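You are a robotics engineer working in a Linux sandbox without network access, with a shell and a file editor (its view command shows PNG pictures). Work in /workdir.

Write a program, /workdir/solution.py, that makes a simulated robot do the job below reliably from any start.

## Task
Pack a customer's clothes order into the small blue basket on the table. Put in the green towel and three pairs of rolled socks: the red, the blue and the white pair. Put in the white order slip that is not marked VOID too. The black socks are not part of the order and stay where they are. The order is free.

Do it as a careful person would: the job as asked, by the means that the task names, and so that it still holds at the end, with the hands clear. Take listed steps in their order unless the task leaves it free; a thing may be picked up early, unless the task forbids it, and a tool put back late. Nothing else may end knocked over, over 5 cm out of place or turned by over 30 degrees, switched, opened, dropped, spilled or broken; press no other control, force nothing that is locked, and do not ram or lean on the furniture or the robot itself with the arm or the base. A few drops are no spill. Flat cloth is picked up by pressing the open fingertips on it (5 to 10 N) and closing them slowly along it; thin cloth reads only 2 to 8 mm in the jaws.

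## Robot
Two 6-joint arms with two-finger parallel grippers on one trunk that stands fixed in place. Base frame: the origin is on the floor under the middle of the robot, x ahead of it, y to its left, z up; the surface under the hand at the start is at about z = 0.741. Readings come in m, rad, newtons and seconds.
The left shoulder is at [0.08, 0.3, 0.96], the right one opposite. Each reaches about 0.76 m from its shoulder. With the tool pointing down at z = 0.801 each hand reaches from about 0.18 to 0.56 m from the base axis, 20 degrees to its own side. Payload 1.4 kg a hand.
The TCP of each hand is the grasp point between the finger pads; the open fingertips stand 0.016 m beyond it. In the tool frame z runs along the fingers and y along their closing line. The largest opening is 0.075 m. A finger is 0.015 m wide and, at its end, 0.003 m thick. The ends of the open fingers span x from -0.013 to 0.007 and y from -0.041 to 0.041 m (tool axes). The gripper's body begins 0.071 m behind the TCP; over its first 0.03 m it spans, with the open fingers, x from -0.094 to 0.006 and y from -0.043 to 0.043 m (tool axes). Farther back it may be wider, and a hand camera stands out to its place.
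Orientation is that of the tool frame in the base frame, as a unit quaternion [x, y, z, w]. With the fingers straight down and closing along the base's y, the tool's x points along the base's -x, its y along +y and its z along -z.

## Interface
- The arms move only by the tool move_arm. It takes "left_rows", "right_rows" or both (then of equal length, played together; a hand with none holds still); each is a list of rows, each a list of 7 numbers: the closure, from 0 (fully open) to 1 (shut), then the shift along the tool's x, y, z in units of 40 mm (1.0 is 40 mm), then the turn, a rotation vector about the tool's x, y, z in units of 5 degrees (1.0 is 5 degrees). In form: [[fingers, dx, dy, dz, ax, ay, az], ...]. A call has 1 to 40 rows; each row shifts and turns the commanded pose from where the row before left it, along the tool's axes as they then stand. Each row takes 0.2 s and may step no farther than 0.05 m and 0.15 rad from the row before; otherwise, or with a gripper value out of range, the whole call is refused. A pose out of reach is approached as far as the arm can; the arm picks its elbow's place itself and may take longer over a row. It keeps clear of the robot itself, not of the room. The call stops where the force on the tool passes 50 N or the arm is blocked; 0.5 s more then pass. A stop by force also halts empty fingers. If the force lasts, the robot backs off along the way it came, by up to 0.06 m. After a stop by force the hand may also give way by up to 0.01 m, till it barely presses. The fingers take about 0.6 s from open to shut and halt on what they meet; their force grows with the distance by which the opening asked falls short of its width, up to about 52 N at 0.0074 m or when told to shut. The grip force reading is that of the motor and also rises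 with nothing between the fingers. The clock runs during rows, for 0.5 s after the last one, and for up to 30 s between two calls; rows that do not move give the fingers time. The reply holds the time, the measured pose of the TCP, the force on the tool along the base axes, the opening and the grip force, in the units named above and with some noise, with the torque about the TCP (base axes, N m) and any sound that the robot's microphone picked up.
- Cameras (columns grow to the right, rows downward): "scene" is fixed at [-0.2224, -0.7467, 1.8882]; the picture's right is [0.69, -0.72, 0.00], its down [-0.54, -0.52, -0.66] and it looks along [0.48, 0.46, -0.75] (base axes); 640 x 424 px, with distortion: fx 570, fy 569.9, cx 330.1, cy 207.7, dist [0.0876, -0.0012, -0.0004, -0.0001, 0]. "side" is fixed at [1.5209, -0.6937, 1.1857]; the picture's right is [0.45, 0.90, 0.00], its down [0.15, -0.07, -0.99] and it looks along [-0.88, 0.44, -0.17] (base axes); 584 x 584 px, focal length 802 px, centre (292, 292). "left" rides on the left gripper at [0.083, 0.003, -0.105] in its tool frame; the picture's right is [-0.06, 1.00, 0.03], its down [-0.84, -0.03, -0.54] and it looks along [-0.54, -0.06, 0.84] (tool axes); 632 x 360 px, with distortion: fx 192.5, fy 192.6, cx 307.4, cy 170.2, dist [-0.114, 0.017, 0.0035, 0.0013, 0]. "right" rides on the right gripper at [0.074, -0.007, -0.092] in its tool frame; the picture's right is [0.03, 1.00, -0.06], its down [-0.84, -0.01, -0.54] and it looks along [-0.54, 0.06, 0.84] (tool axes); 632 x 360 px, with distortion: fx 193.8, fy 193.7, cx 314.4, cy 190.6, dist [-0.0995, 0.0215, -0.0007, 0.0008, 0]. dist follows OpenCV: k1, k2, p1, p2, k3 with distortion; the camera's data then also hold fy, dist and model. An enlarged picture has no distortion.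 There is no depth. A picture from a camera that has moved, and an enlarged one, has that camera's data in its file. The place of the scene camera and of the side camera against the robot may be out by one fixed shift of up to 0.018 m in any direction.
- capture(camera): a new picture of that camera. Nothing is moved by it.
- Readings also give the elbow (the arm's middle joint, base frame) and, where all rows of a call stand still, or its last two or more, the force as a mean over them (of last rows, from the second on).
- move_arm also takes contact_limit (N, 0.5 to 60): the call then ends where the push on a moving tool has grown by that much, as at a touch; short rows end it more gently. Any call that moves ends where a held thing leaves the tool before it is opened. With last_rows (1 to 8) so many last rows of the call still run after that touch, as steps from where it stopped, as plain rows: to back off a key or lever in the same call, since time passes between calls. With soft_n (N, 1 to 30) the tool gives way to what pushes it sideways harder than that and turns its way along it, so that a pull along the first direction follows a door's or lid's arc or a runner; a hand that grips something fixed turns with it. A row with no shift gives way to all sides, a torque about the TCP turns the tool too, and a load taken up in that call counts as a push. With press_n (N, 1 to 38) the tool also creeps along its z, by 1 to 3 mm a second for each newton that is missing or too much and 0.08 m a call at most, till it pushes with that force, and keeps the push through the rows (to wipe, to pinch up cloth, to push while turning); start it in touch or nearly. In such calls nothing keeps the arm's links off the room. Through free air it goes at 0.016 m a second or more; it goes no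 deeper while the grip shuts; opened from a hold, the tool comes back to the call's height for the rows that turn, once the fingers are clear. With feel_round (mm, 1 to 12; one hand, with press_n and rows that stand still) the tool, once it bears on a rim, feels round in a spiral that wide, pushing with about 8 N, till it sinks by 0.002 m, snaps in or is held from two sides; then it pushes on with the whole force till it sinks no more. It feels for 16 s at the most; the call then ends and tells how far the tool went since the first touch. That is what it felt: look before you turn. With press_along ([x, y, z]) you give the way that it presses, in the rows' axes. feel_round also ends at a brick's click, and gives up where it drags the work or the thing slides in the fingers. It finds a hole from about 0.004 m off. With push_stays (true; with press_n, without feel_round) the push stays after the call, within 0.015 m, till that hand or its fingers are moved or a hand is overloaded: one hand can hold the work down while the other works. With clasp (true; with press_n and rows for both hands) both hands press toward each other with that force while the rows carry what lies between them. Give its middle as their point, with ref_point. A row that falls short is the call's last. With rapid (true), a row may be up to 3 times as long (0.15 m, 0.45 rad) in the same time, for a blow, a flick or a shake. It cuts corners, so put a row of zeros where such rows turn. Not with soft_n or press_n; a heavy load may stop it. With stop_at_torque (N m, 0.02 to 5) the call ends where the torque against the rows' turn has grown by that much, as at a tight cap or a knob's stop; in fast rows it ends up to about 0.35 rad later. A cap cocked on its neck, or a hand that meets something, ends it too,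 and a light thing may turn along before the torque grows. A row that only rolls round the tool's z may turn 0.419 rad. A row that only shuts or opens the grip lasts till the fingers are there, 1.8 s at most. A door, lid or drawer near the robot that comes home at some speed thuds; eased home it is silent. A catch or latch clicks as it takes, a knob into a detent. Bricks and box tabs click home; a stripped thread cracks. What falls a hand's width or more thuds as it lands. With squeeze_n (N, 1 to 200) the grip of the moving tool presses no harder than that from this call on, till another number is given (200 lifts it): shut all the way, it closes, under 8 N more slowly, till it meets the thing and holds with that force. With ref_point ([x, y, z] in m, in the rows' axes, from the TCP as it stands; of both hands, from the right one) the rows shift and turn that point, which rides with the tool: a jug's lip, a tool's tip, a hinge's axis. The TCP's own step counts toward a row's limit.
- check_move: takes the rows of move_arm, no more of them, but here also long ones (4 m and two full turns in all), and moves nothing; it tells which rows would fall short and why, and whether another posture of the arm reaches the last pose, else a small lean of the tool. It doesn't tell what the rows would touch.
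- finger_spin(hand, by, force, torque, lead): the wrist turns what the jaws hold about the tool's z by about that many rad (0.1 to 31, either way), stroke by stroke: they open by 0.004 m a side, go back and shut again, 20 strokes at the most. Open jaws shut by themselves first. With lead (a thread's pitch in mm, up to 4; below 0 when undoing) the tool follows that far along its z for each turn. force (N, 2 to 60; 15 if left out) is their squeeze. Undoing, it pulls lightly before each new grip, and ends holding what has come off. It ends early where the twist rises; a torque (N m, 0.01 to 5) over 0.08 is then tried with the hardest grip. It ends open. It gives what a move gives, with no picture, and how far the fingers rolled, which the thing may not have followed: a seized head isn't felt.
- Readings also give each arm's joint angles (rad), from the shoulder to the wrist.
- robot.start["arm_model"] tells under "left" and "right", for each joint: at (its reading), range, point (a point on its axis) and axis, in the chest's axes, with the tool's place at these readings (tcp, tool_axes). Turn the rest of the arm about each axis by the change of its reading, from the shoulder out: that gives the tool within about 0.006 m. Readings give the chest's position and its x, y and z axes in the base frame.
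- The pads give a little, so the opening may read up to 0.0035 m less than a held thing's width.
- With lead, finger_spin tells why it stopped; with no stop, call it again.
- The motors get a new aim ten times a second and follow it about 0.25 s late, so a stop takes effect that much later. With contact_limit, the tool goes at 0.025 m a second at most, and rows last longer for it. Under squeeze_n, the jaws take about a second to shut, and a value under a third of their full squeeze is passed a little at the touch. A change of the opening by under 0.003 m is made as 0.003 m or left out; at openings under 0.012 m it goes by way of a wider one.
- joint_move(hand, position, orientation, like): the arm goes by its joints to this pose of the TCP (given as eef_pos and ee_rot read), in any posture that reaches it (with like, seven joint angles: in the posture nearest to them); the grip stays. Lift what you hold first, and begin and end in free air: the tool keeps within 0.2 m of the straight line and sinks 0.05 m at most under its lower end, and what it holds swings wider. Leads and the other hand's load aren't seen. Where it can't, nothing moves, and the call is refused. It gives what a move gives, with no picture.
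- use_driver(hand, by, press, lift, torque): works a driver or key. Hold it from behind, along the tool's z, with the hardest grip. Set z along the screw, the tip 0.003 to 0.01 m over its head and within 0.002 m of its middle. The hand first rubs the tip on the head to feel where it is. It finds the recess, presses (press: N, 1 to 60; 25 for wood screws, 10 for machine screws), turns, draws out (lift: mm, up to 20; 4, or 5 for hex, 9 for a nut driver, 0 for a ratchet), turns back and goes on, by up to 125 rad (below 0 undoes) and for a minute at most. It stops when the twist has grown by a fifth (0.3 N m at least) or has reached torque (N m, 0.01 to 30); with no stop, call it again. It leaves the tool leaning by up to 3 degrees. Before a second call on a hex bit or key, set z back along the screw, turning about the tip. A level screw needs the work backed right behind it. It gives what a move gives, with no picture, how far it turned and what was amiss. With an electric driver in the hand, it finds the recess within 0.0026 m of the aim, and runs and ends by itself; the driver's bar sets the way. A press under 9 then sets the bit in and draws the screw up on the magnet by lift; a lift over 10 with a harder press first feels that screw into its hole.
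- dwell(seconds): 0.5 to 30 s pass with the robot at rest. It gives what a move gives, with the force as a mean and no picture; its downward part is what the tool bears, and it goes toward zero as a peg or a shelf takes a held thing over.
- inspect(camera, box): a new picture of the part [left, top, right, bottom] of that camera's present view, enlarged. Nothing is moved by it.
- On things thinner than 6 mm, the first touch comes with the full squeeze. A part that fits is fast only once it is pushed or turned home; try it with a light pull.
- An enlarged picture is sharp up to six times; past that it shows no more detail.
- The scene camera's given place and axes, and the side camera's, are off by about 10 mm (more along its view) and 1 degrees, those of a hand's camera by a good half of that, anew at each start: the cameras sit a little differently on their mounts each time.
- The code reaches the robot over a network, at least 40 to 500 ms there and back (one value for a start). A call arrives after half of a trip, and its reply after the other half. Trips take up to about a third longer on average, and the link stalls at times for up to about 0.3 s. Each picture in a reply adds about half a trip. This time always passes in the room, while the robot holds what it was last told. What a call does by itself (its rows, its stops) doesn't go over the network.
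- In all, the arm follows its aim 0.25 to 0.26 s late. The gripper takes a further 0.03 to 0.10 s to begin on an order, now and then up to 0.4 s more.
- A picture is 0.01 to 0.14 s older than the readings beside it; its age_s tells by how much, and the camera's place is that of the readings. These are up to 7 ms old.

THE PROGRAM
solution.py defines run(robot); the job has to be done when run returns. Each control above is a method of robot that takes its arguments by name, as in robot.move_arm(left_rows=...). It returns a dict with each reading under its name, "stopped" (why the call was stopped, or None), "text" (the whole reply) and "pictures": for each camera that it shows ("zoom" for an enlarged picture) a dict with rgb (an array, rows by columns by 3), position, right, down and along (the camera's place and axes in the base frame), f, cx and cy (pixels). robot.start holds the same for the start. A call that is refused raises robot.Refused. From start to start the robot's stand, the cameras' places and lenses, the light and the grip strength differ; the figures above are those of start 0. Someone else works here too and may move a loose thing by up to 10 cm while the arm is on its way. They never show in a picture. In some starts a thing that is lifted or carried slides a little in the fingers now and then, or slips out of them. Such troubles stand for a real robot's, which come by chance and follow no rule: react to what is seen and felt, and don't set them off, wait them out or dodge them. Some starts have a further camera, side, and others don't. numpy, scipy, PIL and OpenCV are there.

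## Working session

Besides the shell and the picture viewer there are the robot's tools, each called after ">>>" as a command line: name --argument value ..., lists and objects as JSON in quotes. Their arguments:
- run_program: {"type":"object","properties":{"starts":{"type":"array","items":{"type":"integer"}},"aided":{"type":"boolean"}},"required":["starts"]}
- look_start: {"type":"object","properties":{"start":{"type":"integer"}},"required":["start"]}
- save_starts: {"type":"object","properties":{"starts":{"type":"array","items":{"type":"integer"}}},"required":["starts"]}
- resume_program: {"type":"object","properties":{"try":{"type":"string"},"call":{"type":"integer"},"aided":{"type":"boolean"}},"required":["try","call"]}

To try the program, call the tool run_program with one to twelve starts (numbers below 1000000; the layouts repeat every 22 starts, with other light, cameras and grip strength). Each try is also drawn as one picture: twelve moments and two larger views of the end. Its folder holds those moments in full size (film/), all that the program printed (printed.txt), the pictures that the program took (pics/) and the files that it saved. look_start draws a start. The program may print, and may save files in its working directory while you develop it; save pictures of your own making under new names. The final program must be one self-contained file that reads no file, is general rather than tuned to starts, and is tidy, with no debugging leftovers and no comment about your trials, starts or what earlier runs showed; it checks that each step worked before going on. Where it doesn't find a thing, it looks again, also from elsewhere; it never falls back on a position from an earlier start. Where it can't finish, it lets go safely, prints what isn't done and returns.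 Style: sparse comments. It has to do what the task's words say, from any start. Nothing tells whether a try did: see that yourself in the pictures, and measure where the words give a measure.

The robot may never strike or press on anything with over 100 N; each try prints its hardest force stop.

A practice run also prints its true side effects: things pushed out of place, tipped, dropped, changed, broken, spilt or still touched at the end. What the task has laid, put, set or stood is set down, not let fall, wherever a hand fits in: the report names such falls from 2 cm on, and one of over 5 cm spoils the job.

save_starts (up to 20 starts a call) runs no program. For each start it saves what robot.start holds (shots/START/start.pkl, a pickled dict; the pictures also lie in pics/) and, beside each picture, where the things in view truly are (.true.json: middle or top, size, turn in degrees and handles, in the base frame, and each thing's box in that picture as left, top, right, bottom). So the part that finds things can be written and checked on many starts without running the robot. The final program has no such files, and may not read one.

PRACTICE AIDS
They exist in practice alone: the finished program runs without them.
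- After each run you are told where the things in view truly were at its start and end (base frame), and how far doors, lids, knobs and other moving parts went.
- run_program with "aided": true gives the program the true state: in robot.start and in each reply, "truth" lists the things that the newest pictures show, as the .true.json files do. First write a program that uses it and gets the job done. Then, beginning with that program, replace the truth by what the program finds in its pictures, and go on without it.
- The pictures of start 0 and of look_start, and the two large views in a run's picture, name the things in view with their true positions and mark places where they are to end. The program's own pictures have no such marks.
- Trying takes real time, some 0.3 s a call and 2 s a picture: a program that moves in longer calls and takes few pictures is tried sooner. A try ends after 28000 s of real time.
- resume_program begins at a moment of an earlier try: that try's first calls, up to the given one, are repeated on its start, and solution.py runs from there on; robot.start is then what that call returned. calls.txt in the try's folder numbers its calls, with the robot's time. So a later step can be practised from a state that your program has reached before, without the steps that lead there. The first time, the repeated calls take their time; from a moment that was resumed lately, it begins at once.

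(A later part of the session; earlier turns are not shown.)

View /workdir/v/end18.png

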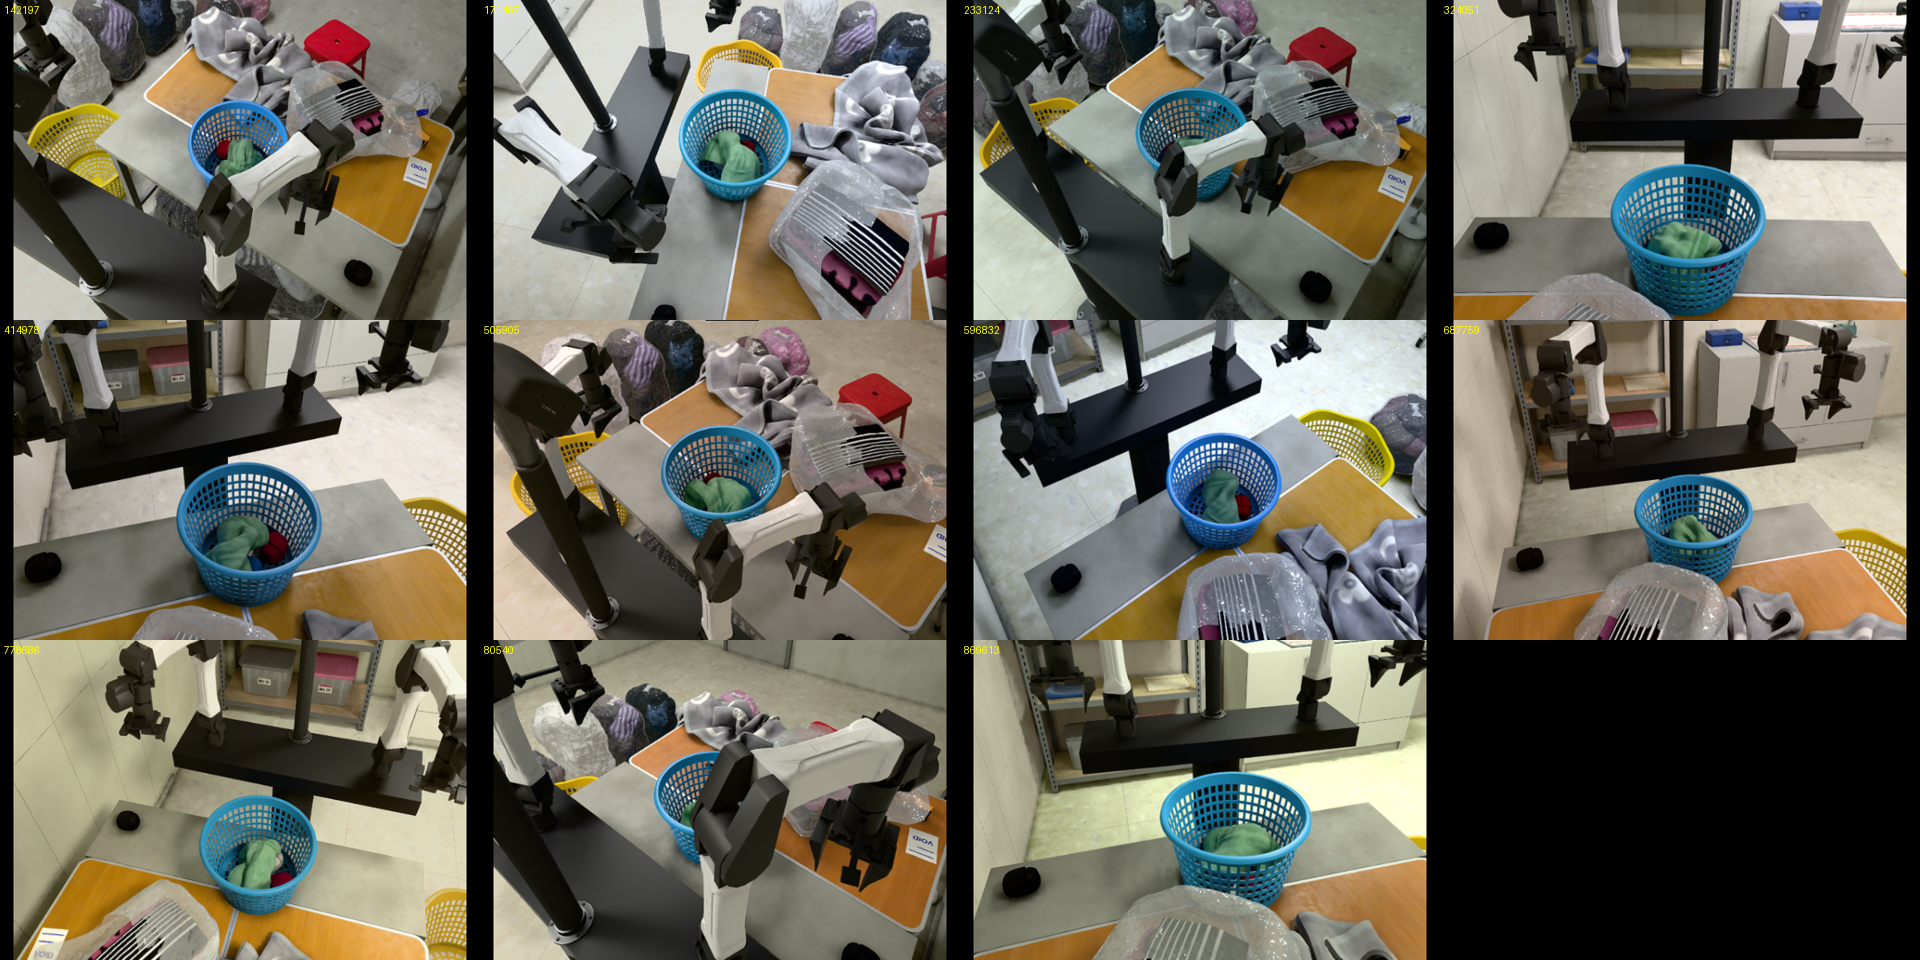

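```bash
cd /workdir && sed -n 1,560p solution.py
```

```text
"""Packs the order slip, three pairs of socks and the green towel into the blue basket.

A hand pose is [x, y, z, lean, side, roll]: the TCP, the fingers' lean away from the
shoulder, their lean out of the arm's plane, and the turn about their own direction.
"""
import itertools

import cv2
import numpy as np
from scipy.optimize import least_squares
from scipy.spatial.transform import Rotation

DOWN = np.diag([-1.0, 1.0, -1.0])
UP = np.array([0, 0, 1.0, 0, 0, 0])
OPEN = 0.075
TIP = 0.016


def turn(axes, angles):
    return Rotation.from_euler(axes, angles).as_matrix()


def spin(vector):
    return Rotation.from_rotvec(vector).as_matrix()


def about_z(angle):
    return spin(np.multiply.outer(angle, [0, 0, 1.0]))


def norm(v):
    return np.linalg.norm(v, axis=-1)


def unit(v):
    return v / np.maximum(norm(v), 1e-9)[..., None]


def circle(count):
    angle = np.arange(count) * 2 * np.pi / count
    return np.c_[np.cos(angle), np.sin(angle)]


def grid(*values):
    return np.array(list(itertools.product(*values)), float)


class Arm:
    """One arm with its camera. Poses are true ones; `error` maps them to the readings."""

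    def __init__(self, robot, name):
        self.robot, self.name = robot, name
        self.sign = 1 if name == "left" else -1
        model = robot.start["arm_model"][name]
        points, axes = np.array(model["point"]), np.array(model["tool_axes"])
        wrist = points[6] + axes[2] * ((points[5] - points[6]) @ axes[2])
        self.hand = axes @ (model["tcp"] - wrist)
        self.base = np.r_[points[0, :2], points[1, 2]] + robot.start["chest position"]
        self.crank = norm((points[1] - points[0])[:2])
        self.links = norm(np.diff([points[1], points[3], points[4], wrist], axis=0))
        # Six joint offsets, a shift of the arm, and a turn and a shift of its camera.
        self.error = np.zeros(15)
        self.sigma = np.repeat([0.012, 0.035, 0.004, 0.01, 0.008], [2, 4, 3, 3, 3])
        self.home = self.inverse(np.r_[self.base + [0.34, 0, -0.08], 0, 0, 0])
        self.read(robot.start)
        self.opening, self.stopped = OPEN, False
        self.pitch_sum = model["at"][4] + self.joints[2] + self.joints[3]
        self.pitch_limit, self.roll_limit = model["range"][4][1], model["range"][6][1]
        picture = robot.start["pictures"][name]
        self.lens_axes = self.read_axes.T @ picture_axes(picture)
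        self.lens = self.read_axes.T @ (picture["position"] - self.read_tcp)

    def read(self, reply):
        self.read_tcp = np.array(reply[self.name + "_eef_pos"])
        self.read_axes = Rotation.from_quat(reply[self.name + "_ee_rot"]).as_matrix()
        self.width = reply[self.name + "_gripper_width"]
        self.joints = self.inverse(self.pose_of(self.read_tcp, self.read_axes))

    def pose_of(self, tcp, axes):
        wrist = tcp - axes @ self.hand - self.base
        local = about_z(-np.arctan2(wrist[..., 1], wrist[..., 0])) @ axes @ DOWN
        return np.concatenate([tcp, Rotation.from_matrix(local).as_euler("YXZ") * [-1, 1, 1]], -1)

    def beyond_forearm(self, angles):
        """The tool's axes and the way from the forearm's end to the TCP, in the arm's plane."""
        axes = turn("YXZ", angles * [-1, 1, 1]) @ DOWN
        lean = angles[..., 0]
        return axes, axes @ self.hand + self.links[2] * np.stack([np.sin(lean), 0 * lean, -np.cos(lean)], -1)

    def inverse(self, pose):
        """Heading, slopes of the upper arm and the forearm, and the three wrist angles."""
        way = self.beyond_forearm(pose[..., 3:])[1].T
        x, y, z = (pose[..., :3] - self.base).T
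        ahead = np.sqrt(np.maximum(x * x + y * y - way[1] ** 2, 1e-6))
        out, up = ahead - way[0] - self.crank, z - way[2]
        span, slope = np.hypot(out, up), np.arctan2(out, up)
        a, b = self.links[:2]
        upper = slope - np.arccos(np.clip((a * a + span ** 2 - b * b) / (2 * a * span), -1, 1))
        fore = slope + np.arccos(np.clip((b * b + span ** 2 - a * a) / (2 * b * span), -1, 1))
        heading = np.arctan2(y, x) - np.arctan2(way[1], ahead)
        return np.concatenate([np.stack([heading, upper, fore], -1), pose[..., 3:]], -1)

    def forward(self, joints):
        """TCP, tool axes, elbow and the forearm's end."""
        axes, way = self.beyond_forearm(joints[..., 3:])
        plane = about_z(joints[..., 0])
        upper, fore = (np.stack([np.sin(a), 0 * a, np.cos(a)], -1) for a in joints.T[1:3])
        elbow = self.links[0] * upper + [self.crank, 0, 0]
        end = elbow + self.links[1] * fore
        tcp, elbow, end = (self.base + (plane @ p[..., None])[..., 0] for p in (end + way, elbow, end))
        return tcp, plane @ axes, elbow, end

    def offsets(self):
        """What the joints and the TCP are off by; in the middle of the reach the readings place the TCP well."""
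        e = self.error
        angles = np.array([e[0], e[1], e[1] + e[2], -e[1:4].sum(), e[4], e[5]])
        read, turned = self.forward(np.array([self.home, self.home + angles]))[0]
        return angles, e[6:9] + read - turned

    def joints_for(self, pose):
        angles, shift = self.offsets()
        return self.inverse(pose - np.r_[shift, 0, 0, 0]) - angles

    def frame(self, joints):
        angles, shift = self.offsets()
        tcp, axes = self.forward(joints + angles)[:2]
        return tcp + shift, axes

    def camera(self, joints, play):
        tcp, axes = self.frame(joints + np.r_[0, 0, 0, play])
        tilt, tips = spin(self.error[9:12]), np.array([0, 0, TIP])
        return tcp + axes @ (tips + tilt @ (self.lens - tips) + self.error[12:]), axes @ tilt @ self.lens_axes

    @property
    def pose(self):
        return self.pose_of(*self.frame(self.joints))

    def reaches(self, pose, spare=0.0):
        _, upper, fore, lean, side, roll = self.joints_for(pose).T
        return ((fore - upper > 0.42 + 2 * spare) & (fore - upper < 2.6) & (abs(side) < 1.2)
                & (abs(self.pitch_sum - fore - lean) < self.pitch_limit - 0.06 - spare)
                & (abs(roll) < self.roll_limit - 0.04 - spare))

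    def ceiling(self, poses):
        """How high the TCP gets over each pose."""
        reach = self.links.sum() + self.hand[2] - 0.04
        return self.base[2] + np.sqrt(np.maximum(reach ** 2 - norm(poses[:, :2] - self.base[:2]) ** 2, 0))

    def leaned(self, poses):
        """The poses with the least extra lean that brings them into reach."""
        poses = np.atleast_2d(poses)
        tries = poses[:, None] + np.outer(np.arange(0, 1.7, 0.02), [0, 0, 0, 1, 0, 0])
        fits = self.reaches(tries.reshape(-1, 6)).reshape(len(poses), -1)
        return tries[np.arange(len(poses)), fits.argmax(1)]

    def path(self, stops, step=0.03):
        """Poses, one for each row, through the stops."""
        def pace(poses):
            d = np.diff(poses, axis=0)
            return np.r_[0, np.cumsum(np.maximum(norm(d[:, :3]) / step, norm(d[:, 3:]) / 0.1) + 1e-6)]

        poses = np.array(stops)
        for density in (3, 1):
            at = pace(poses)
            new = np.linspace(0, at[-1], int(np.ceil(at[-1] * density)) + 1)
            poses = self.leaned(np.stack([np.interp(new, at, column) for column in poses.T], 1))
        return poses[1:]

    def body(self, poses, opening):
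        """Balls that cover the hand and the forearm, the two fingertips first."""
        w = opening / 2
        pairs = [(-0.003, w + 0.002, 0.006, 0.01), (-0.02, w + 0.002, -0.025, 0.024),
                 (0, w + 0.02, -0.058, 0.012), (-0.045, w + 0.02, -0.058, 0.012),
                 (-0.088, w + 0.012, -0.058, 0.012), (0, 0.04, -0.072, 0.012), (-0.085, 0.04, -0.072, 0.012)]
        balls = [(x, s * y, z, r) for x, y, z, r in pairs for s in (1, -1)]
        balls += [(-0.045, 0, z, 0.036) for z in (-0.1, -0.14, -0.18)]
        balls = np.array(balls + [(0.085, 0, -0.117, 0.02), (0.05, 0, -0.12, 0.012), (0.02, 0, -0.12, 0.012)])
        joints = self.inverse(poses)
        tcp, axes, elbow, end = self.forward(joints)
        heading, lean = joints[:, 0], joints[:, 3]
        out = np.c_[np.cos(heading) * np.cos(lean), np.sin(heading) * np.cos(lean), np.sin(lean)]
        links = [end + (elbow - end) * part for part in (0, 0.2, 0.4, 0.6)] + [tcp - axes @ self.hand + 0.07 * out]
        centres = np.concatenate([tcp[:, None] + balls[:, :3] @ axes.transpose(0, 2, 1), np.stack(links, 1)], 1)
        return centres, np.r_[balls[:, 3], [0.042] * len(links)]

    def send(self, rows, **options):
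        reply = self.robot.move_arm(**{self.name + "_rows": np.array(rows, float).tolist()}, **options)
        self.read(reply)
        self.stopped = bool(reply["stopped"])
        return not self.stopped and "out of reach" not in reply["text"]

    def follow(self, poses, **options):
        """True if the hand went through all the poses without being stopped."""
        tcp, axes, rows = self.read_tcp, self.read_axes, []
        for next_tcp, next_axes in zip(*self.forward(self.joints_for(poses))[:2]):
            rotation = Rotation.from_matrix(axes.T @ next_axes).as_rotvec()
            parts = int(max(norm(next_tcp - tcp) / 0.048, norm(rotation) / 0.145)) + 1
            for _ in range(parts):
                shift = axes.T @ (next_tcp - tcp) / parts
                rows.append([1 - self.opening / OPEN, *shift / 0.04, *np.degrees(rotation) / parts / 5])
                axes = axes @ spin(rotation / parts)
            tcp = next_tcp
        return all(self.send(rows[i:i + 40], **options) for i in range(0, len(rows), 40))

    def move(self, *stops, step=0.03, **options):
        return self.follow(self.path([self.pose, *stops], step), **options)

    def lower(self, goal):
        """A guarded move. Joint friction can pass for a touch, so a stop is tried again with a higher limit."""
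        return any(self.move(goal, step=0.01, contact_limit=limit) for limit in (14, 18, 22))

    def is_at(self, pose, within, angle):
        off = self.pose - self.leaned(pose)[0]
        return norm(off[:3]) < within and norm(off[3:]) < angle

    def grip(self, opening, step=OPEN, wait=1, **options):
        """Moves the fingers step by step, with so many rows for each step."""
        now, self.opening = min(self.width, OPEN), opening
        between = np.linspace(now, opening, int(abs(opening - now) / step) + 1)[1:-1]
        widths = [*between[between > 0.006], opening]
        return self.send([[1 - w / OPEN, 0, 0, 0, 0, 0, 0] for w in np.repeat(widths, wait)], **options)


def picture_axes(picture):
    return Rotation.from_matrix(np.c_[picture["right"], picture["down"], picture["along"]]).as_matrix()


class FixedCamera:
    joints = None

    def __init__(self, robot, name):
        picture = robot.start["pictures"][name]
        self.name, self.place, self.axes = name, np.array(picture["position"]), picture_axes(picture)
        self.error = np.zeros(6)
        self.sigma = np.repeat([0.017, 0.017], 3)

    def camera(self, joints, play):
        return self.place + self.error[:3], spin(self.error[3:]) @ self.axes


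def morph(mask, operation, size):
    disc = cv2.getStructuringElement(cv2.MORPH_ELLIPSE, (size, size))
    return cv2.morphologyEx(mask.astype(np.uint8), operation, disc)


def contours(mask):
    found = cv2.findContours(mask.astype(np.uint8), cv2.RETR_LIST, cv2.CHAIN_APPROX_NONE)[0]
    outer = [c[:, 0] for c in found if cv2.contourArea(c, oriented=True) < -20]
    return sorted(outer, key=cv2.contourArea, reverse=True)


def sample(image, pixels, outside=0):
    pixels = pixels.astype(np.float32)
    if pixels.ndim == 2:
        return sample(image, pixels[None], outside)[0]
    return cv2.remap(image.astype(np.float32), pixels, None, cv2.INTER_LINEAR, borderValue=outside)


class View:
    """A white-balanced picture, with the state of the arm or stand that its camera is on."""

    def __init__(self, picture, rig):
        self.rig, self.joints = rig, rig.joints
        self.focal = np.array([picture["f"], picture.get("fy", picture["f"])])
        self.middle = np.array([picture["cx"], picture["cy"]]) - 0.5
        self.dist = np.array(picture.get("dist", np.zeros(5)), float)
        radii = np.linspace(0, 3, 300)
        distorted = radii * np.polyval([*self.dist[[4, 1, 0]], 1], radii ** 2)
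        self.widest = radii[np.minimum(distorted, 1.05 * norm(self.middle / self.focal)).argmax()]
        self.error, self.sigma = np.zeros(3), np.full(3, 0.008)
        rgb = cv2.GaussianBlur(np.asarray(picture["rgb"], np.float32) / 255, (0, 0), 0.7)
        for tint in (0.35, 0.15):
            few = rgb[::4, ::4].reshape(-1, 3)
            top = few.max(1)
            grey = few[(top > 0.2) & (top < 0.92) & (top - few.min(1) < tint * top)]
            if len(grey) > 300:
                rgb /= np.median(grey / grey.mean(1, keepdims=True), 0)
        self.rgb = rgb
        self.hue, self.saturation, self.value = cv2.split(cv2.cvtColor(rgb, cv2.COLOR_RGB2HSV))
        self.hidden = np.ones(self.hue.shape, np.uint8)
        self.hidden[4:-4, 4:-4] = 0
        if isinstance(rig, Arm):
            self.hide_fingers(rig)

    def camera(self):
        return self.rig.camera(self.joints, self.error)

    def pixels(self, points):
        place, axes = self.camera()
        local = (points - place) @ axes
        x, y = (local[..., i] / np.maximum(local[..., 2], 1e-3) for i in (0, 1))
        k1, k2, p1, p2, k3 = self.dist
        # The lens model holds only out to the picture's corners.
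        beyond = np.maximum(np.hypot(x, y) / self.widest, 1)
        x, y = x / beyond, y / beyond
        r2 = x * x + y * y
        radial = 1 + r2 * (k1 + r2 * (k2 + r2 * k3)) + 2 * (p1 * y + p2 * x)
        flat = np.stack([x * radial + p2 * r2, y * radial + p1 * r2], -1)
        return flat * beyond[..., None] * self.focal + self.middle

    def rays(self, pixels):
        flat = ((pixels - self.middle) / self.focal).reshape(-1, 1, 2)
        flat = cv2.undistortPointsIter(flat, np.eye(3), self.dist, None, None, (cv2.TERM_CRITERIA_COUNT, 30, 0))
        return unit(np.c_[flat[:, 0], np.ones(len(flat))])

    def cover(self, points, margin):
        """The mask of the points' hull, as far as it lies in front of the camera."""
        place, axes = self.camera()
        depth = (points - place) @ axes[:, 2:] - 0.01
        seen = depth[:, 0] > 0
        part = depth[seen, None] / (depth[seen, None] - depth[~seen])
        cuts = points[seen, None] * (1 - part) + points[~seen] * part
        mask = np.zeros_like(self.hidden)
        if seen.any():
            corners = self.pixels(np.r_[points[seen], cuts.reshape(-1, 3)])
            cv2.fillConvexPoly(mask, cv2.convexHull(corners.astype(np.int32)), 1)
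        return morph(mask, cv2.MORPH_DILATE, 2 * margin + 1)

    def hide_fingers(self, arm):
        tcp, axes = arm.frame(arm.joints)
        w = arm.width / 2
        finger = np.r_[grid([0.007, -0.013], [w, w + 0.003], [TIP]), grid([0.007, -0.094], [w, w + 0.028], [-0.06])]
        for part in (finger, finger * [1, -1, 1], grid([0.007, -0.094], [-0.05, 0.05], [-0.055, -0.11])):
            self.hidden |= self.cover(tcp + part @ axes.T, 9)

    def colour(self, name):
        hue, saturation, value = self.hue, self.saturation, self.value
        if name == "red":
            return ((hue > 328) | (hue < 13)) & (saturation > 0.55) & (value > 0.08)
        if name in ("blue", "basket"):
            return (hue > 182) & (hue < 245) & (saturation > 0.45) & (value > 0.08)
        if name == "towel":
            return (hue > 105) & (hue < 178) & (saturation > 0.14) & (saturation < 0.75) & (value > 0.15)
        if name == "black":
            return value < 0.13
        return (saturation < 0.35) & (value > 0.15) & ~self.colour("towel")

    def deep_blue(self):
        """Tells the socks' blue from the basket's, which is greener and fills more of the picture."""
        mask = self.colour("blue")
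        tint = self.rgb[..., 1] / (self.rgb[..., 2] + 1e-3)
        return mask & (tint < 0.85 * np.median(tint[mask])) if mask.any() else mask

    def tangents(self, outline):
        """Normals of planes through the camera that touch the outline where it isn't hidden."""
        rays = self.rays(outline)
        along = unit(rays.mean(0))
        right = unit(np.cross([0, 1, 0], along))
        across = circle(24) @ np.array([right, np.cross(along, right)])
        reach = rays @ across.T / (rays @ along)[:, None]
        seen = sample(self.hidden, outline, 1)[reach.argmax(0)] == 0
        return unit(across - np.outer(reach.max(0), along))[seen]


def find_lens(arm, views):
    """Corrects the camera's place on the hand by where its open fingertips show."""
    brightest = np.max([view.value for view in views], 0)
    view = views[0]
    tips = np.array([[0.007, y, TIP - 0.001] for y in (-0.0395, 0.0395)])
    tcp, axes = arm.frame(view.joints)
    found = []
    for u, v in view.pixels(tcp + tips @ axes.T).astype(int):
        window = brightest[v - 35:v + 70, u - 40:u + 40]
        dark, light = np.percentile(window[-25:], 15), np.median(window[:35])
        parts = [c for c in contours(window < (dark + light) / 2) if c[:, 1].max() == len(window) - 1]
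        if not parts or parts[0][:, 1].min() == 0:
            return
        finger = parts[0]
        found.append(finger[finger[:, 1] <= finger[:, 1].min() + 1].mean(0) + [u - 40, v - 36])
    rays = view.rays(np.array(found)) @ arm.lens_axes.T
    across = np.eye(3) - rays[:, :, None] * rays[:, None]
    lens = np.linalg.solve(across.sum(0), (across @ tips[..., None]).sum(0))[:, 0]
    if norm(lens - arm.lens) < 0.035 and norm(across[0] @ (lens - tips[0])) < 0.003:
        arm.lens = lens
        arm.sigma[12:] = 0.002


class Thing:
    """A convex shape on the table. `error` is how it differs from its first sighting and usual size."""

    def __init__(self, name, centre, yaw=0.0, size=None):
        self.name, self.first = name, np.r_[centre, yaw]
        self.error = np.zeros(6)
        self.sigma = np.array([0.2, 0.2, 1, 0.1, 0.01, 0.04])
        if name == "basket":
            self.usual = np.array([0.18, 0.18, 0.2])
            rings = [(0.98, 1), (1, 0.96), (FOOT, 0)]
            self.shape = np.concatenate([np.c_[circle(72) * r, np.full(72, z)] for r, z in rings])
        elif name in ("slip", "towel"):
            self.usual = np.array([0.06, 0.0425, 0.001] if name == "slip" else [0.152, 0.152, 0.01])
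            self.shape = grid([-1, 1], [-1, 1], [1])
        else:
            self.usual = np.array([0.042, 0.036, 0.052])
            self.sigma[[2, 4]] = 0.03 if name == "white" else 1, 0.02
            ball = np.concatenate([np.c_[circle(32) * np.cos(a), np.full(32, np.sin(a))]
                                   for a in np.linspace(-1.5, 1.5, 15)])
            self.shape = ball / np.linalg.norm(ball, 2.5, axis=1)[:, None] * [1, 1, 0.5] + [0, 0, 0.5]
        if size is not None:
            self.usual, self.sigma[3:] = np.array(size), 0.005

    @property
    def centre(self):
        return self.first[:2] + self.error[:2]

    @property
    def yaw(self):
        return self.first[2] + self.error[2]

    @property
    def size(self):
        """Half length, half width and height."""
        scale, long, high = self.error[3:]
        return self.usual * np.exp(scale + np.array([long, -long, high]))

    def points(self, table):
        c, s = np.cos(self.yaw), np.sin(self.yaw)
        return self.shape * self.size @ np.array([[c, s, 0], [-s, c, 0], [0, 0, 1]]) + np.r_[self.centre, table]


class Table:
    def __init__(self, guess):
        self.guess, self.error, self.sigma = guess, np.zeros(1), np.array([0.2])

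    @property
    def z(self):
        return self.guess + self.error[0]


def misfit(sightings, table):
    """By how many pixels each sighting (view, thing, tangents) misses its thing."""
    cameras = {view: view.camera() for view in {s[0] for s in sightings}}
    shapes = {thing: thing.points(table.z) for thing in {s[1] for s in sightings}}
    return [(unit(shapes[thing] - cameras[view][0]) @ (cameras[view][1] @ tangents.T)).max(0) * view.focal[0]
            for view, thing, tangents in sightings]


def adjust(free, sightings, table, tolerances=(6, 1.5)):
    """Fits the errors of the free things, views, cameras and table to the sightings."""
    sigma = np.concatenate([item.sigma for item in free])
    cuts = np.cumsum([len(item.sigma) for item in free])[:-1]

    def residuals(x, tolerance):
        for item, error in zip(free, np.split(x * sigma, cuts)):
            item.error = error
        miss = np.concatenate(misfit(sightings, table)) / tolerance
        return np.r_[np.sign(miss) * np.sqrt(np.log1p(miss * miss)) * 0.7, x]

    x = np.concatenate([item.error for item in free]) / sigma
    for tolerance in tolerances:
        x = least_squares(residuals, x, args=(tolerance,), ftol=1e-3, max_nfev=30).x
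    return norm(residuals(x, tolerances[-1]))


FOOT, MOUTH = 0.72, 0.9
CELL = 0.002
CORNER = np.array([0.1, -0.9])
PLAN = CORNER + CELL * np.stack(np.meshgrid(np.arange(330), np.arange(900)), -1)


def at_height(xy, z):
    return np.concatenate([xy, np.full(xy.shape[:-1] + (1,), z)], -1)


def box_of(points):
    """Centre, length, width and heading of the smallest rectangle round the points."""
    centre, (a, b), angle = cv2.minAreaRect((points * 1000).astype(np.float32))
    return np.array(centre) / 1000, max(a, b) / 1000, min(a, b) / 1000, np.radians(angle + 90 * (b > a))


class Patch:
    """A patch in a view's plan at height z."""

    def __init__(self, view, contour, z):
        self.view, self.z, self.score = view, z, 0.0
        self.rim = CORNER + CELL * contour
        self.area = cv2.contourArea(contour) * CELL ** 2
        self.solidity = cv2.contourArea(contour) / cv2.contourArea(cv2.convexHull(contour))
        self.centre, self.length, self.width, self.yaw = box_of(self.rim)
        self.fill = self.area / (self.length * self.width)
        self.shown = 1 - self.read(view.hidden, self.rim, 1).mean()

    def read(self, image, points, outside=0):
        return sample(image, self.view.pixels(at_height(points, self.z)), outside)

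    def plan(self):
        outline = np.round((self.rim - CORNER) / CELL).astype(np.int32)
        return cv2.fillPoly(np.zeros(PLAN.shape[:2], np.uint8), [outline], 1)

    def tangents(self):
        return self.view.tangents(self.view.pixels(at_height(self.rim, self.z)))

    def contrast(self, image):
        """How much brighter it is just inside the rim than outside, along most of the rim."""
        out = unit(self.rim - self.centre) * 0.005
        ratio = (self.read(image, self.rim - out) + 0.03) / (self.read(image, self.rim + out, 1) + 0.03)
        return np.percentile(np.log(ratio), [15, 30, 50]).mean()

    def seen_from_above(self):
        return unit(self.view.camera()[0] - np.r_[self.centre, self.z])[2] > 0.6

    def on_table(self):
        """Low for a bit of floor that shows between the table and the robot's black shelf."""
        around = self.read(self.view.value, self.rim + unit(self.rim - self.centre) * 0.012, 1)
        return max(1 - 2.5 * np.mean(around < 0.13), 0)

    def roundness(self, longest=0.135):
        """Near 1 for the outline of a sock roll."""
        if not (0.045 < self.width < 0.105 and 0.06 < self.length < longest):
            return 0.0
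        return np.exp(-((self.fill - 0.82) / 0.09) ** 2 - (max(0.97 - self.solidity, 0) / 0.08) ** 2
                      - ((self.width - 0.075) / 0.025) ** 2)

    def squareness(self):
        """Near 1 for the outline of a flat slip."""
        if not (0.06 < self.width < 0.115 and 0.09 < self.length < 0.165):
            return 0.0
        return np.exp(-(max(0.94 - self.fill, 0) / 0.07) ** 2 - ((self.length / self.width - 1.41) / 0.3) ** 2)

    def compactness(self):
        """Near 1 for the outline of a slip, creased or not."""
        if not (0.035 < self.width < 0.115 and 0.07 < self.length < 0.165):
            return 0.0
        return np.exp(-((1 - self.solidity) / 0.25) ** 2)

    def across_seam(self):
        """The heading of a sock roll: square to the dark seam of its cuff."""
        steps = np.arange(-25, 26) * CELL
        offsets = np.stack(np.meshgrid(steps, steps), -1)
        seam = cv2.morphologyEx(self.read(self.view.value, self.centre + offsets), cv2.MORPH_BLACKHAT, np.ones((9, 9)))
        dy, dx = np.gradient(cv2.GaussianBlur(seam, (0, 0), 1.5))
        return np.angle(((dx + 1j * dy) ** 2)[norm(offsets) < 0.38 * self.width].sum()) / 2

    def sharpen(self, image):
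        """Replaces the rim of a bright rectangle by the crossings of its four edges."""
        axes = about_z(self.yaw)[:2, :2].T
        across, lines = np.linspace(-0.012, 0.008, 81), []
        for normal, along, depth, half in ((axes[0], axes[1], self.length, self.width),
                                           (axes[1], axes[0], self.width, self.length)):
            for side in (normal, -normal):
                feet = self.centre + side * depth / 2 + np.outer(np.linspace(-0.38, 0.38, 30) * half, along)
                fall = -np.gradient(self.read(image, feet[:, None] + np.outer(across, side)), axis=1)
                weight = np.maximum(fall - 0.5 * fall.max(1, keepdims=True), 1e-9)
                edge = feet + np.outer(weight @ across / weight.sum(1), side)
                edge = edge[self.read(self.view.hidden, edge, 1) == 0]
                if len(edge) < 10:
                    return
                dx, dy, x, y = cv2.fitLine((edge * 1000).astype(np.float32), cv2.DIST_L1, 0, 0.01, 0.001)[:, 0]
                lines.append([dy, -dx, (dy * x - dx * y) / 1000])
        pairs = np.array(list(itertools.product(lines[:2], lines[2:])), float)
        self.rim = np.linalg.solve(pairs[..., :2], pairs[..., 2:])[..., 0]

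    def is_stamped(self):
        """The VOID stamp is bold and dark; the order's print is faint."""
        inside = grid(*[np.linspace(-0.4, 0.4, 40) * side for side in (self.length, self.width)])
        inside = self.centre + inside @ about_z(self.yaw)[:2, :2].T
        paper = self.read(self.view.rgb[..., 0], inside)[self.read(self.view.hidden, inside, 1) == 0]
        return len(paper) > 0 and np.mean(paper < 0.5 * np.percentile(paper, 80)) > 0.05


def white_patches(view, z, likeness, gaps):
```

```bash
cd /workdir && sed -n 561,860p solution.py
```

```text
    """Pale patches that stand out from the table; dark seams as wide as the gaps are bridged."""
    white = view.rgb.min(2)
    plan = sample(white * (view.saturation < 0.35), view.pixels(at_height(PLAN, z)))
    for level, gap in itertools.product(np.geomspace(0.2, 0.95, 20), gaps):
        for contour in contours(morph(morph(plan > level, cv2.MORPH_CLOSE, gap), cv2.MORPH_OPEN, 11)):
            if 0.002 < cv2.contourArea(contour) * CELL ** 2 < 0.018:
                patch = Patch(view, contour, z)
                patch.score = 2.5 * likeness(patch) * patch.contrast(white) * patch.shown * patch.on_table()
                if patch.seen_from_above():
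                    yield patch


def coloured_patches(view, z, name):
    for mask, trust in [(view.colour(name), 1)] + ([(view.deep_blue(), 0.6)] if name == "blue" else []):
        plan = morph(sample(mask, view.pixels(at_height(PLAN, z))) > 0.5, cv2.MORPH_CLOSE, 3)
        for contour in contours(morph(plan, cv2.MORPH_OPEN, 7 if name == "towel" else 15)):
            patch = Patch(view, contour, z)
            if name == "towel":
                patch.score = min(patch.area / 0.03, 3) * (patch.length < 0.75)
            else:
                patch.score = trust * patch.roundness(0.18) * patch.shown
            yield patch


def patches(view, name, table, rumpled):
    """What could be the named thing in this view, the likeliest first."""
    if name == "slip":
        found = white_patches(view, table + (0.01 if rumpled else 0.001),
                              Patch.compactness if rumpled else Patch.squareness, (5,))
    elif name == "white":
        found = white_patches(view, table + 0.026, Patch.roundness, (5, 13))
    else:
        found = coloured_patches(view, table + (0.01 if name == "towel" and not rumpled else 0.026), name)
    distinct = []
    for patch in sorted(found, key=lambda p: -p.score):
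        if patch.score > 0.2 and all(norm(patch.centre - other.centre) > 0.04 for other in distinct):
            distinct.append(patch)
    if name == "slip":
        distinct = [p for p in distinct if not p.is_stamped() or rumpled and p.squareness() < 0.5]
        for patch in [] if rumpled else distinct:
            patch.sharpen(view.rgb.min(2))
    return distinct


def depth_in(plan):
    return cv2.distanceTransform(plan.astype(np.uint8), cv2.DIST_L2, 5) * CELL


def peak(plan):
    return PLAN.reshape(-1, 2)[plan.argmax()]


def basket_outline(view):
    blobs = contours(morph(view.colour("basket"), cv2.MORPH_CLOSE, 3))
    return blobs[0].astype(float) if blobs and cv2.contourArea(blobs[0]) > 3500 else None


SOCKS = ("red", "blue", "white")
ALIKE = {"slip": "white", "white": "slip"}


class Room:
    """What is known of the table, the basket and the things beside it."""

    def __init__(self, robot):
        self.robot = robot
        self.arms = [Arm(robot, "right"), Arm(robot, "left")]
        self.scene = FixedCamera(robot, "scene")
        self.table = self.basket = None
        self.things, self.sizes, self.rumpled = {}, {}, set()

    @property
    def rim(self):
        return self.table.z + self.basket.size[2]

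    def beyond_rim(self, xy):
        return norm(xy - self.basket.centre) - self.basket.size[0]

    def ring(self, part):
        return at_height(self.basket.centre + part * self.basket.size[0] * circle(72), self.rim)

    def picture(self, rig):
        return self.robot.capture(camera=rig.name)["pictures"][rig.name]

    def look(self, rig):
        return View(self.picture(rig), rig)

    def basket_sightings(self, views, basket):
        outlines = [(view, basket_outline(view)) for view in views]
        sightings = [(view, basket, view.tangents(outline)) for view, outline in outlines if outline is not None]
        return [s for s in sightings if len(s[2]) >= 6]

    def fits(self, sightings):
        return np.mean(abs(np.concatenate(misfit(sightings, self.table))) < 3) > 0.5

    def find_basket(self, views):
        normal, aim = np.diag([0, 0, 0.01]), np.array([0, 0, 0.01 * (self.arms[0].base[2] - 0.15)])
        seen = [sighting[0] for sighting in self.basket_sightings(views, None)]
        if len(seen) < 2:
            return False
        for view in seen:
            place, axes = view.camera()
            ray = axes @ unit(view.rays(basket_outline(view)).mean(0))
            across = np.eye(3) - np.outer(ray, ray)
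            normal, aim = normal + across, aim + across @ place
        middle = np.linalg.solve(normal, aim)
        basket, self.table = Thing("basket", middle[:2]), Table(middle[2] - 0.12)
        sightings = self.basket_sightings(views, basket)
        adjust([basket, self.table, self.scene, *self.arms], sightings, self.table, (40, 6, 1.5))
        self.basket = basket if self.fits(sightings) else None
        return self.basket is not None

    def basket_moved(self, views):
        """Follows the basket if it no longer stands where it stood."""
        basket = Thing("basket", self.basket.centre, size=self.basket.size)
        sightings = self.basket_sightings(views, basket)
        if not sightings:
            return False
        adjust([basket], sightings, self.table, (3,))
        if not self.fits(sightings):
            adjust([basket], sightings, self.table, (40, 6, 1.5))
        if not self.fits(sightings) or norm(basket.centre - self.basket.centre) < 0.015:
            return False
        self.basket = basket
        return True

    def candidates(self, view, name, near):
        """Patches like the named thing that lie in reach and outside the basket, the likeliest first."""
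        basket = view.cover(self.basket.points(self.table.z), 0)
        alike = self.things.get(ALIKE.get(name))
        found = [patch for patch in patches(view, name, self.table.z, name in self.rumpled)
                 if min(norm(patch.centre - arm.base[:2]) for arm in self.arms) < 0.7
                 and patch.read(basket, patch.rim).mean() < (0.85 if name == "towel" else 0.6)
                 and (alike is None or norm(patch.centre - alike.centre) > 0.04)]
        for patch in found if near is not None else []:
            patch.score /= 1 + (norm(patch.centre - near) / 0.25) ** 4
        return sorted((patch for patch in found if patch.score > 0.15), key=lambda p: -p.score)

    def agree(self, views, name, near):
        """The patches at the place where the views best agree on the named thing."""
        found = [self.candidates(view, name, near) for view in views]
        groups = [[same[0] for some in found if (same := [p for p in some if norm(p.centre - seed.centre) < 0.07])]
                  for seed in itertools.chain(*found)]
        return sorted(max(groups, key=lambda group: sum(p.score for p in group), default=[]), key=lambda p: -p.score)

    def clear_tangents(self, patch):
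        """A patch's tangents, less those where the basket may hide it."""
        view = patch.view
        view.hidden, own = view.hidden | view.cover(self.basket.points(self.table.z), 5), view.hidden
        tangents = patch.tangents()
        view.hidden = own
        return tangents

    def locate(self, name, views, near=None, votes=1):
        """Notes where the named thing lies, if enough of the views show it, and returns its sightings."""
        found = self.agree(views, name, near)
        if len(found) < votes:
            return []
        best, tangents, fits = found[0], [self.clear_tangents(patch) for patch in found], []
        if name == "towel" and name in self.rumpled:
            plan = best.plan()
            best.centre = peak(plan + depth_in(plan) + 2 * np.minimum(self.beyond_rim(PLAN) - 0.05, 0))
        elif name == "white":
            best.yaw = best.across_seam()
        for yaw in (0, 1, 2) if name in ("red", "blue", "black") else (0,):
            thing = Thing(name, best.centre, best.yaw + yaw, self.sizes.get(name))
            sightings = [(patch.view, thing, planes) for patch, planes in zip(found, tangents)]
            fits.append((0 if name in self.rumpled else adjust([thing], sightings, self.table), thing, sightings))
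        _, self.things[name], sightings = min(fits, key=lambda fit: fit[0])
        return sightings

    def calibrate(self, views):
        """Finds the things in the views and fits them together with the arms' and cameras' errors."""
        self.things, self.sizes = {}, {}
        sightings = self.basket_sightings(views, self.basket)
        for name in ("slip", "red", "blue", "black", "towel"):
            sightings += self.locate(name, views)
        adjust([self.basket, *self.things.values(), self.table, self.scene, *self.arms, *views], sightings, self.table)
        self.locate("white", views)
        self.sizes = {name: thing.size for name, thing in self.things.items()}

    def in_basket(self, view, name):
        """The plan of where the thing's colour shows through the basket's mouth."""
        mask = view.deep_blue() if name == "blue" else view.colour(name)
        plan = sample(mask & (view.cover(self.ring(MOUTH), 0) > 0), view.pixels(at_height(PLAN, self.table.z + 0.03)))
        floor = norm(PLAN - self.basket.centre) < FOOT * self.basket.size[0] + 0.01
        return morph((plan > 0.5) & floor, cv2.MORPH_OPEN, 15)

    def draped(self, view):
        """Notes the middle of where the towel hangs over the rim, if it does."""
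        green = np.all([sample(view.colour("towel"), view.pixels(self.ring(part))) > 0.5
                        for part in (0.92, 0.95, 0.98)], 0)
        if green.sum() < 3:
            return False
        middle = np.argmax(green * (circle(72) @ circle(72)[green].mean(0) + 1))
        self.things["towel"] = Thing("towel", self.ring(0.95)[middle, :2], middle * np.pi / 36, self.basket.size)
        return True


MARGIN = 0.035
FLOOR = 0.005


class Planner(Room):
    """Chooses poses and ways that keep clear of the basket, the table, the socks and the robot's shelf."""

    def clearance(self, arm, poses, opening=OPEN, load=None, besides=None):
        """The least gap at each pose. A load is a ball (depth, radius) under the TCP."""
        centres, radii = arm.body(poses, opening)
        over_table = (centres[:, 4:, 2] - radii[4:]).min(1) - self.table.z + 0.01
        if load:
            centres = np.concatenate([centres, poses[:, None, :3] - [0, 0, load[0]]], 1)
            radii = np.r_[radii, load[1]]
        shelf = abs(centres - arm.base * [1, 0, 1] + [0.2, 0, 0.1]) - [0.29, abs(arm.base[1]) + 0.12, 0.035]
        gaps = [norm(np.maximum(shelf, 0))]
        section = np.stack([norm(centres[..., :2] - self.basket.centre), centres[..., 2] - self.table.z], -1)
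        wall = np.array([[FOOT, 0], [MOUTH, 1], [1, 0.98]]) * self.basket.size[1:]
        for start, run in zip(wall, np.diff(wall, axis=0)):
            along = np.clip((section - start) @ run / (run @ run), 0, 1)
            gaps.append(norm(section - start - along[..., None] * run))
        for name, thing in self.things.items():
            if name in (*SOCKS, "black") and name != besides:
                gaps.append(norm(centres - np.r_[thing.centre, self.table.z + 0.02]) - 0.038)
        return np.minimum((np.min(gaps, 0) - radii).min(1), np.minimum(over_table, 4 * over_table - 0.07))

    def way_cost(self, arm, starts, ends, **hand):
        """How badly the straight ways come too near something; infinite if the end is out of reach."""
        cost = np.full(len(ends), np.inf)
        fits = arm.reaches(ends, 0.05)
        if fits.any():
            starts, ends = arm.leaned(starts[fits]), ends[fits]
            gaps = [self.clearance(arm, starts + part * (ends - starts), **hand) for part in np.linspace(0, 1, 9)]
            cost[fits] = (np.maximum(MARGIN - np.min(gaps, 0), 0) / 0.01) ** 2 + 100 * ~arm.reaches(starts)
        return cost

    def plan_grasp(self, name):
        """The best arm, the pose that it takes the thing in, and the pose that it comes from."""
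        thing = self.things[name]
        flat, on_rim = name not in SOCKS, thing.size[2] > 0.1
        hemmed = self.beyond_rim(thing.centre) < 0.06 and not on_rim
        off, tip, cant, out = grid(np.arange(24) * np.pi / 12, np.arange(-7, 8) * 0.12,
                                   [0] if flat else [-0.24, -0.12, 0, 0.12, 0.24], [0, 0.02] if hemmed else [0]).T
        axes = turn("ZYX", np.c_[thing.yaw + off, tip, cant]) @ DOWN
        tcp = at_height(thing.centre + np.outer(out, unit(thing.centre - self.basket.centre)), self.table.z)
        tcp += [0, 0, TIP + thing.size[2]] if flat else [0, 0, thing.size[2] / 2] + 0.006 * axes[..., 2]
        across = 40 if on_rim else {"slip": 1, "towel": 0}.get(name, 8)
        camera_low = np.maximum(-axes[:, 2, 0], 0)
        askew = across * np.sin(off) ** 2 + 4 * tip ** 2 + 25 * cant ** 2 + 100 * out + 8 * camera_low ** 2
        # Hovering a little to the camera's side brings the whole thing into its picture.
        aside = np.clip(0.025 - 0.05 * axes[:, 2:, 0], 0, 0.045) * axes[..., 0]
        over = tcp - 0.05 * axes[..., 2] + (aside + [0, 0, 0.055]) * (2.2 if name == "towel" else 1)
        plans = []
        for arm in self.arms:
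            grasps, hovers = arm.pose_of(tcp, axes), arm.pose_of(over, axes)
            cost = askew + self.way_cost(arm, hovers, grasps, besides=name)
            cost += 0.1 * norm(grasps - arm.pose) + flat * np.sin(grasps[:, 5]) ** 2 - arm.sign * thing.centre[1]
            best = cost.argmin()
            plans.append((cost[best], arm, grasps[best], hovers[best]))
        cost, *plan = min(plans, key=lambda plan: plan[0])
        return plan if cost < 40 else None

    def places(self, arm, height, opening, load):
        """For spots across the basket's floor: the cost, the best pose there and the pose over the rim."""
        rings = np.r_[[[0, 0]], 0.14 * circle(6), 0.26 * circle(12), 0.33 * circle(12)]
        spots = self.basket.centre + self.basket.size[0] * rings
        angles = grid(np.arange(7) * 0.14 - 0.14, [-0.25, 0, 0.25], np.arange(-3, 4) * 0.6)
        poses = np.c_[np.tile(np.r_[spots[0], height], (len(angles), 1)), angles]
        axes = arm.forward(arm.inverse(poses))[1]
        tips = grid([-0.013, 0.007], [-opening / 2 - 0.003, opening / 2 + 0.003], [TIP])
        poses[:, 2] = np.maximum(height, self.table.z + FLOOR + 0.008 - (axes[:, 2] @ tips.T).min(1))
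        awkward = 2 * norm(angles[:, :2]) ** 2 + 0.1 * abs(angles[:, 2] - arm.pose[5])
        awkward += ((poses[:, 2] - height) / 0.01) ** 2
        slant = axes[:, :2, 2] / axes[:, 2:, 2] * (self.rim - height)
        for spot in spots:
            poses[:, :2] = spot
            entries = poses.copy()
            entries[:, :2] += 0.6 * slant + 0.4 * (spots[0] - spot)
            entries[:, 2] = np.minimum(self.rim + 0.05 + sum(load), arm.ceiling(entries))
            cost = awkward + self.way_cost(arm, entries, poses, opening=opening, load=(0.005, 0.025))
            best = cost.argmin()
            yield cost[best], poses[best].copy(), entries[best]

    def plan_place(self, arm, height, opening, load, taken=(), count=1):
        """The pose to let go in and the one over the rim; room is left for `count` things beside those taken."""
        cost, poses, entries = map(np.array, zip(*self.places(arm, height, opening, load)))
        spots = poses[:, :2] - self.basket.centre
        sets = np.array(list(itertools.combinations(range(len(spots)), count)))
        total = (np.minimum(cost, 200) + (norm(spots) / (0.06 if count + len(taken) > 1 else 0.015)) ** 2)[sets].sum(1)
        for a, b in itertools.combinations([*spots[sets.T], *taken], 2):
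            total += (np.maximum(0.52 * self.basket.size[0] - norm(a - b), 0) / 0.01) ** 2
        best = max(sets[total.argmin()], key=lambda i: norm(poses[i, :2] - arm.base[:2]))
        return (poses[best], entries[best]) if cost[best] < 30 else None

    def route(self, arm, goal, load, besides):
        """The shortest way that keeps clear, or else the clearest one."""
        ends = np.array([arm.pose, arm.leaned(goal)[0]])
        away = unit(ends[:, :2] - self.basket.centre) * (self.beyond_rim(ends[:, :2]) > 0)[:, None]
        ways = [[]]
        for over, out in grid([0.05, 0.11], [0, 0.05, 0.1]):
            vias = ends.copy()
```

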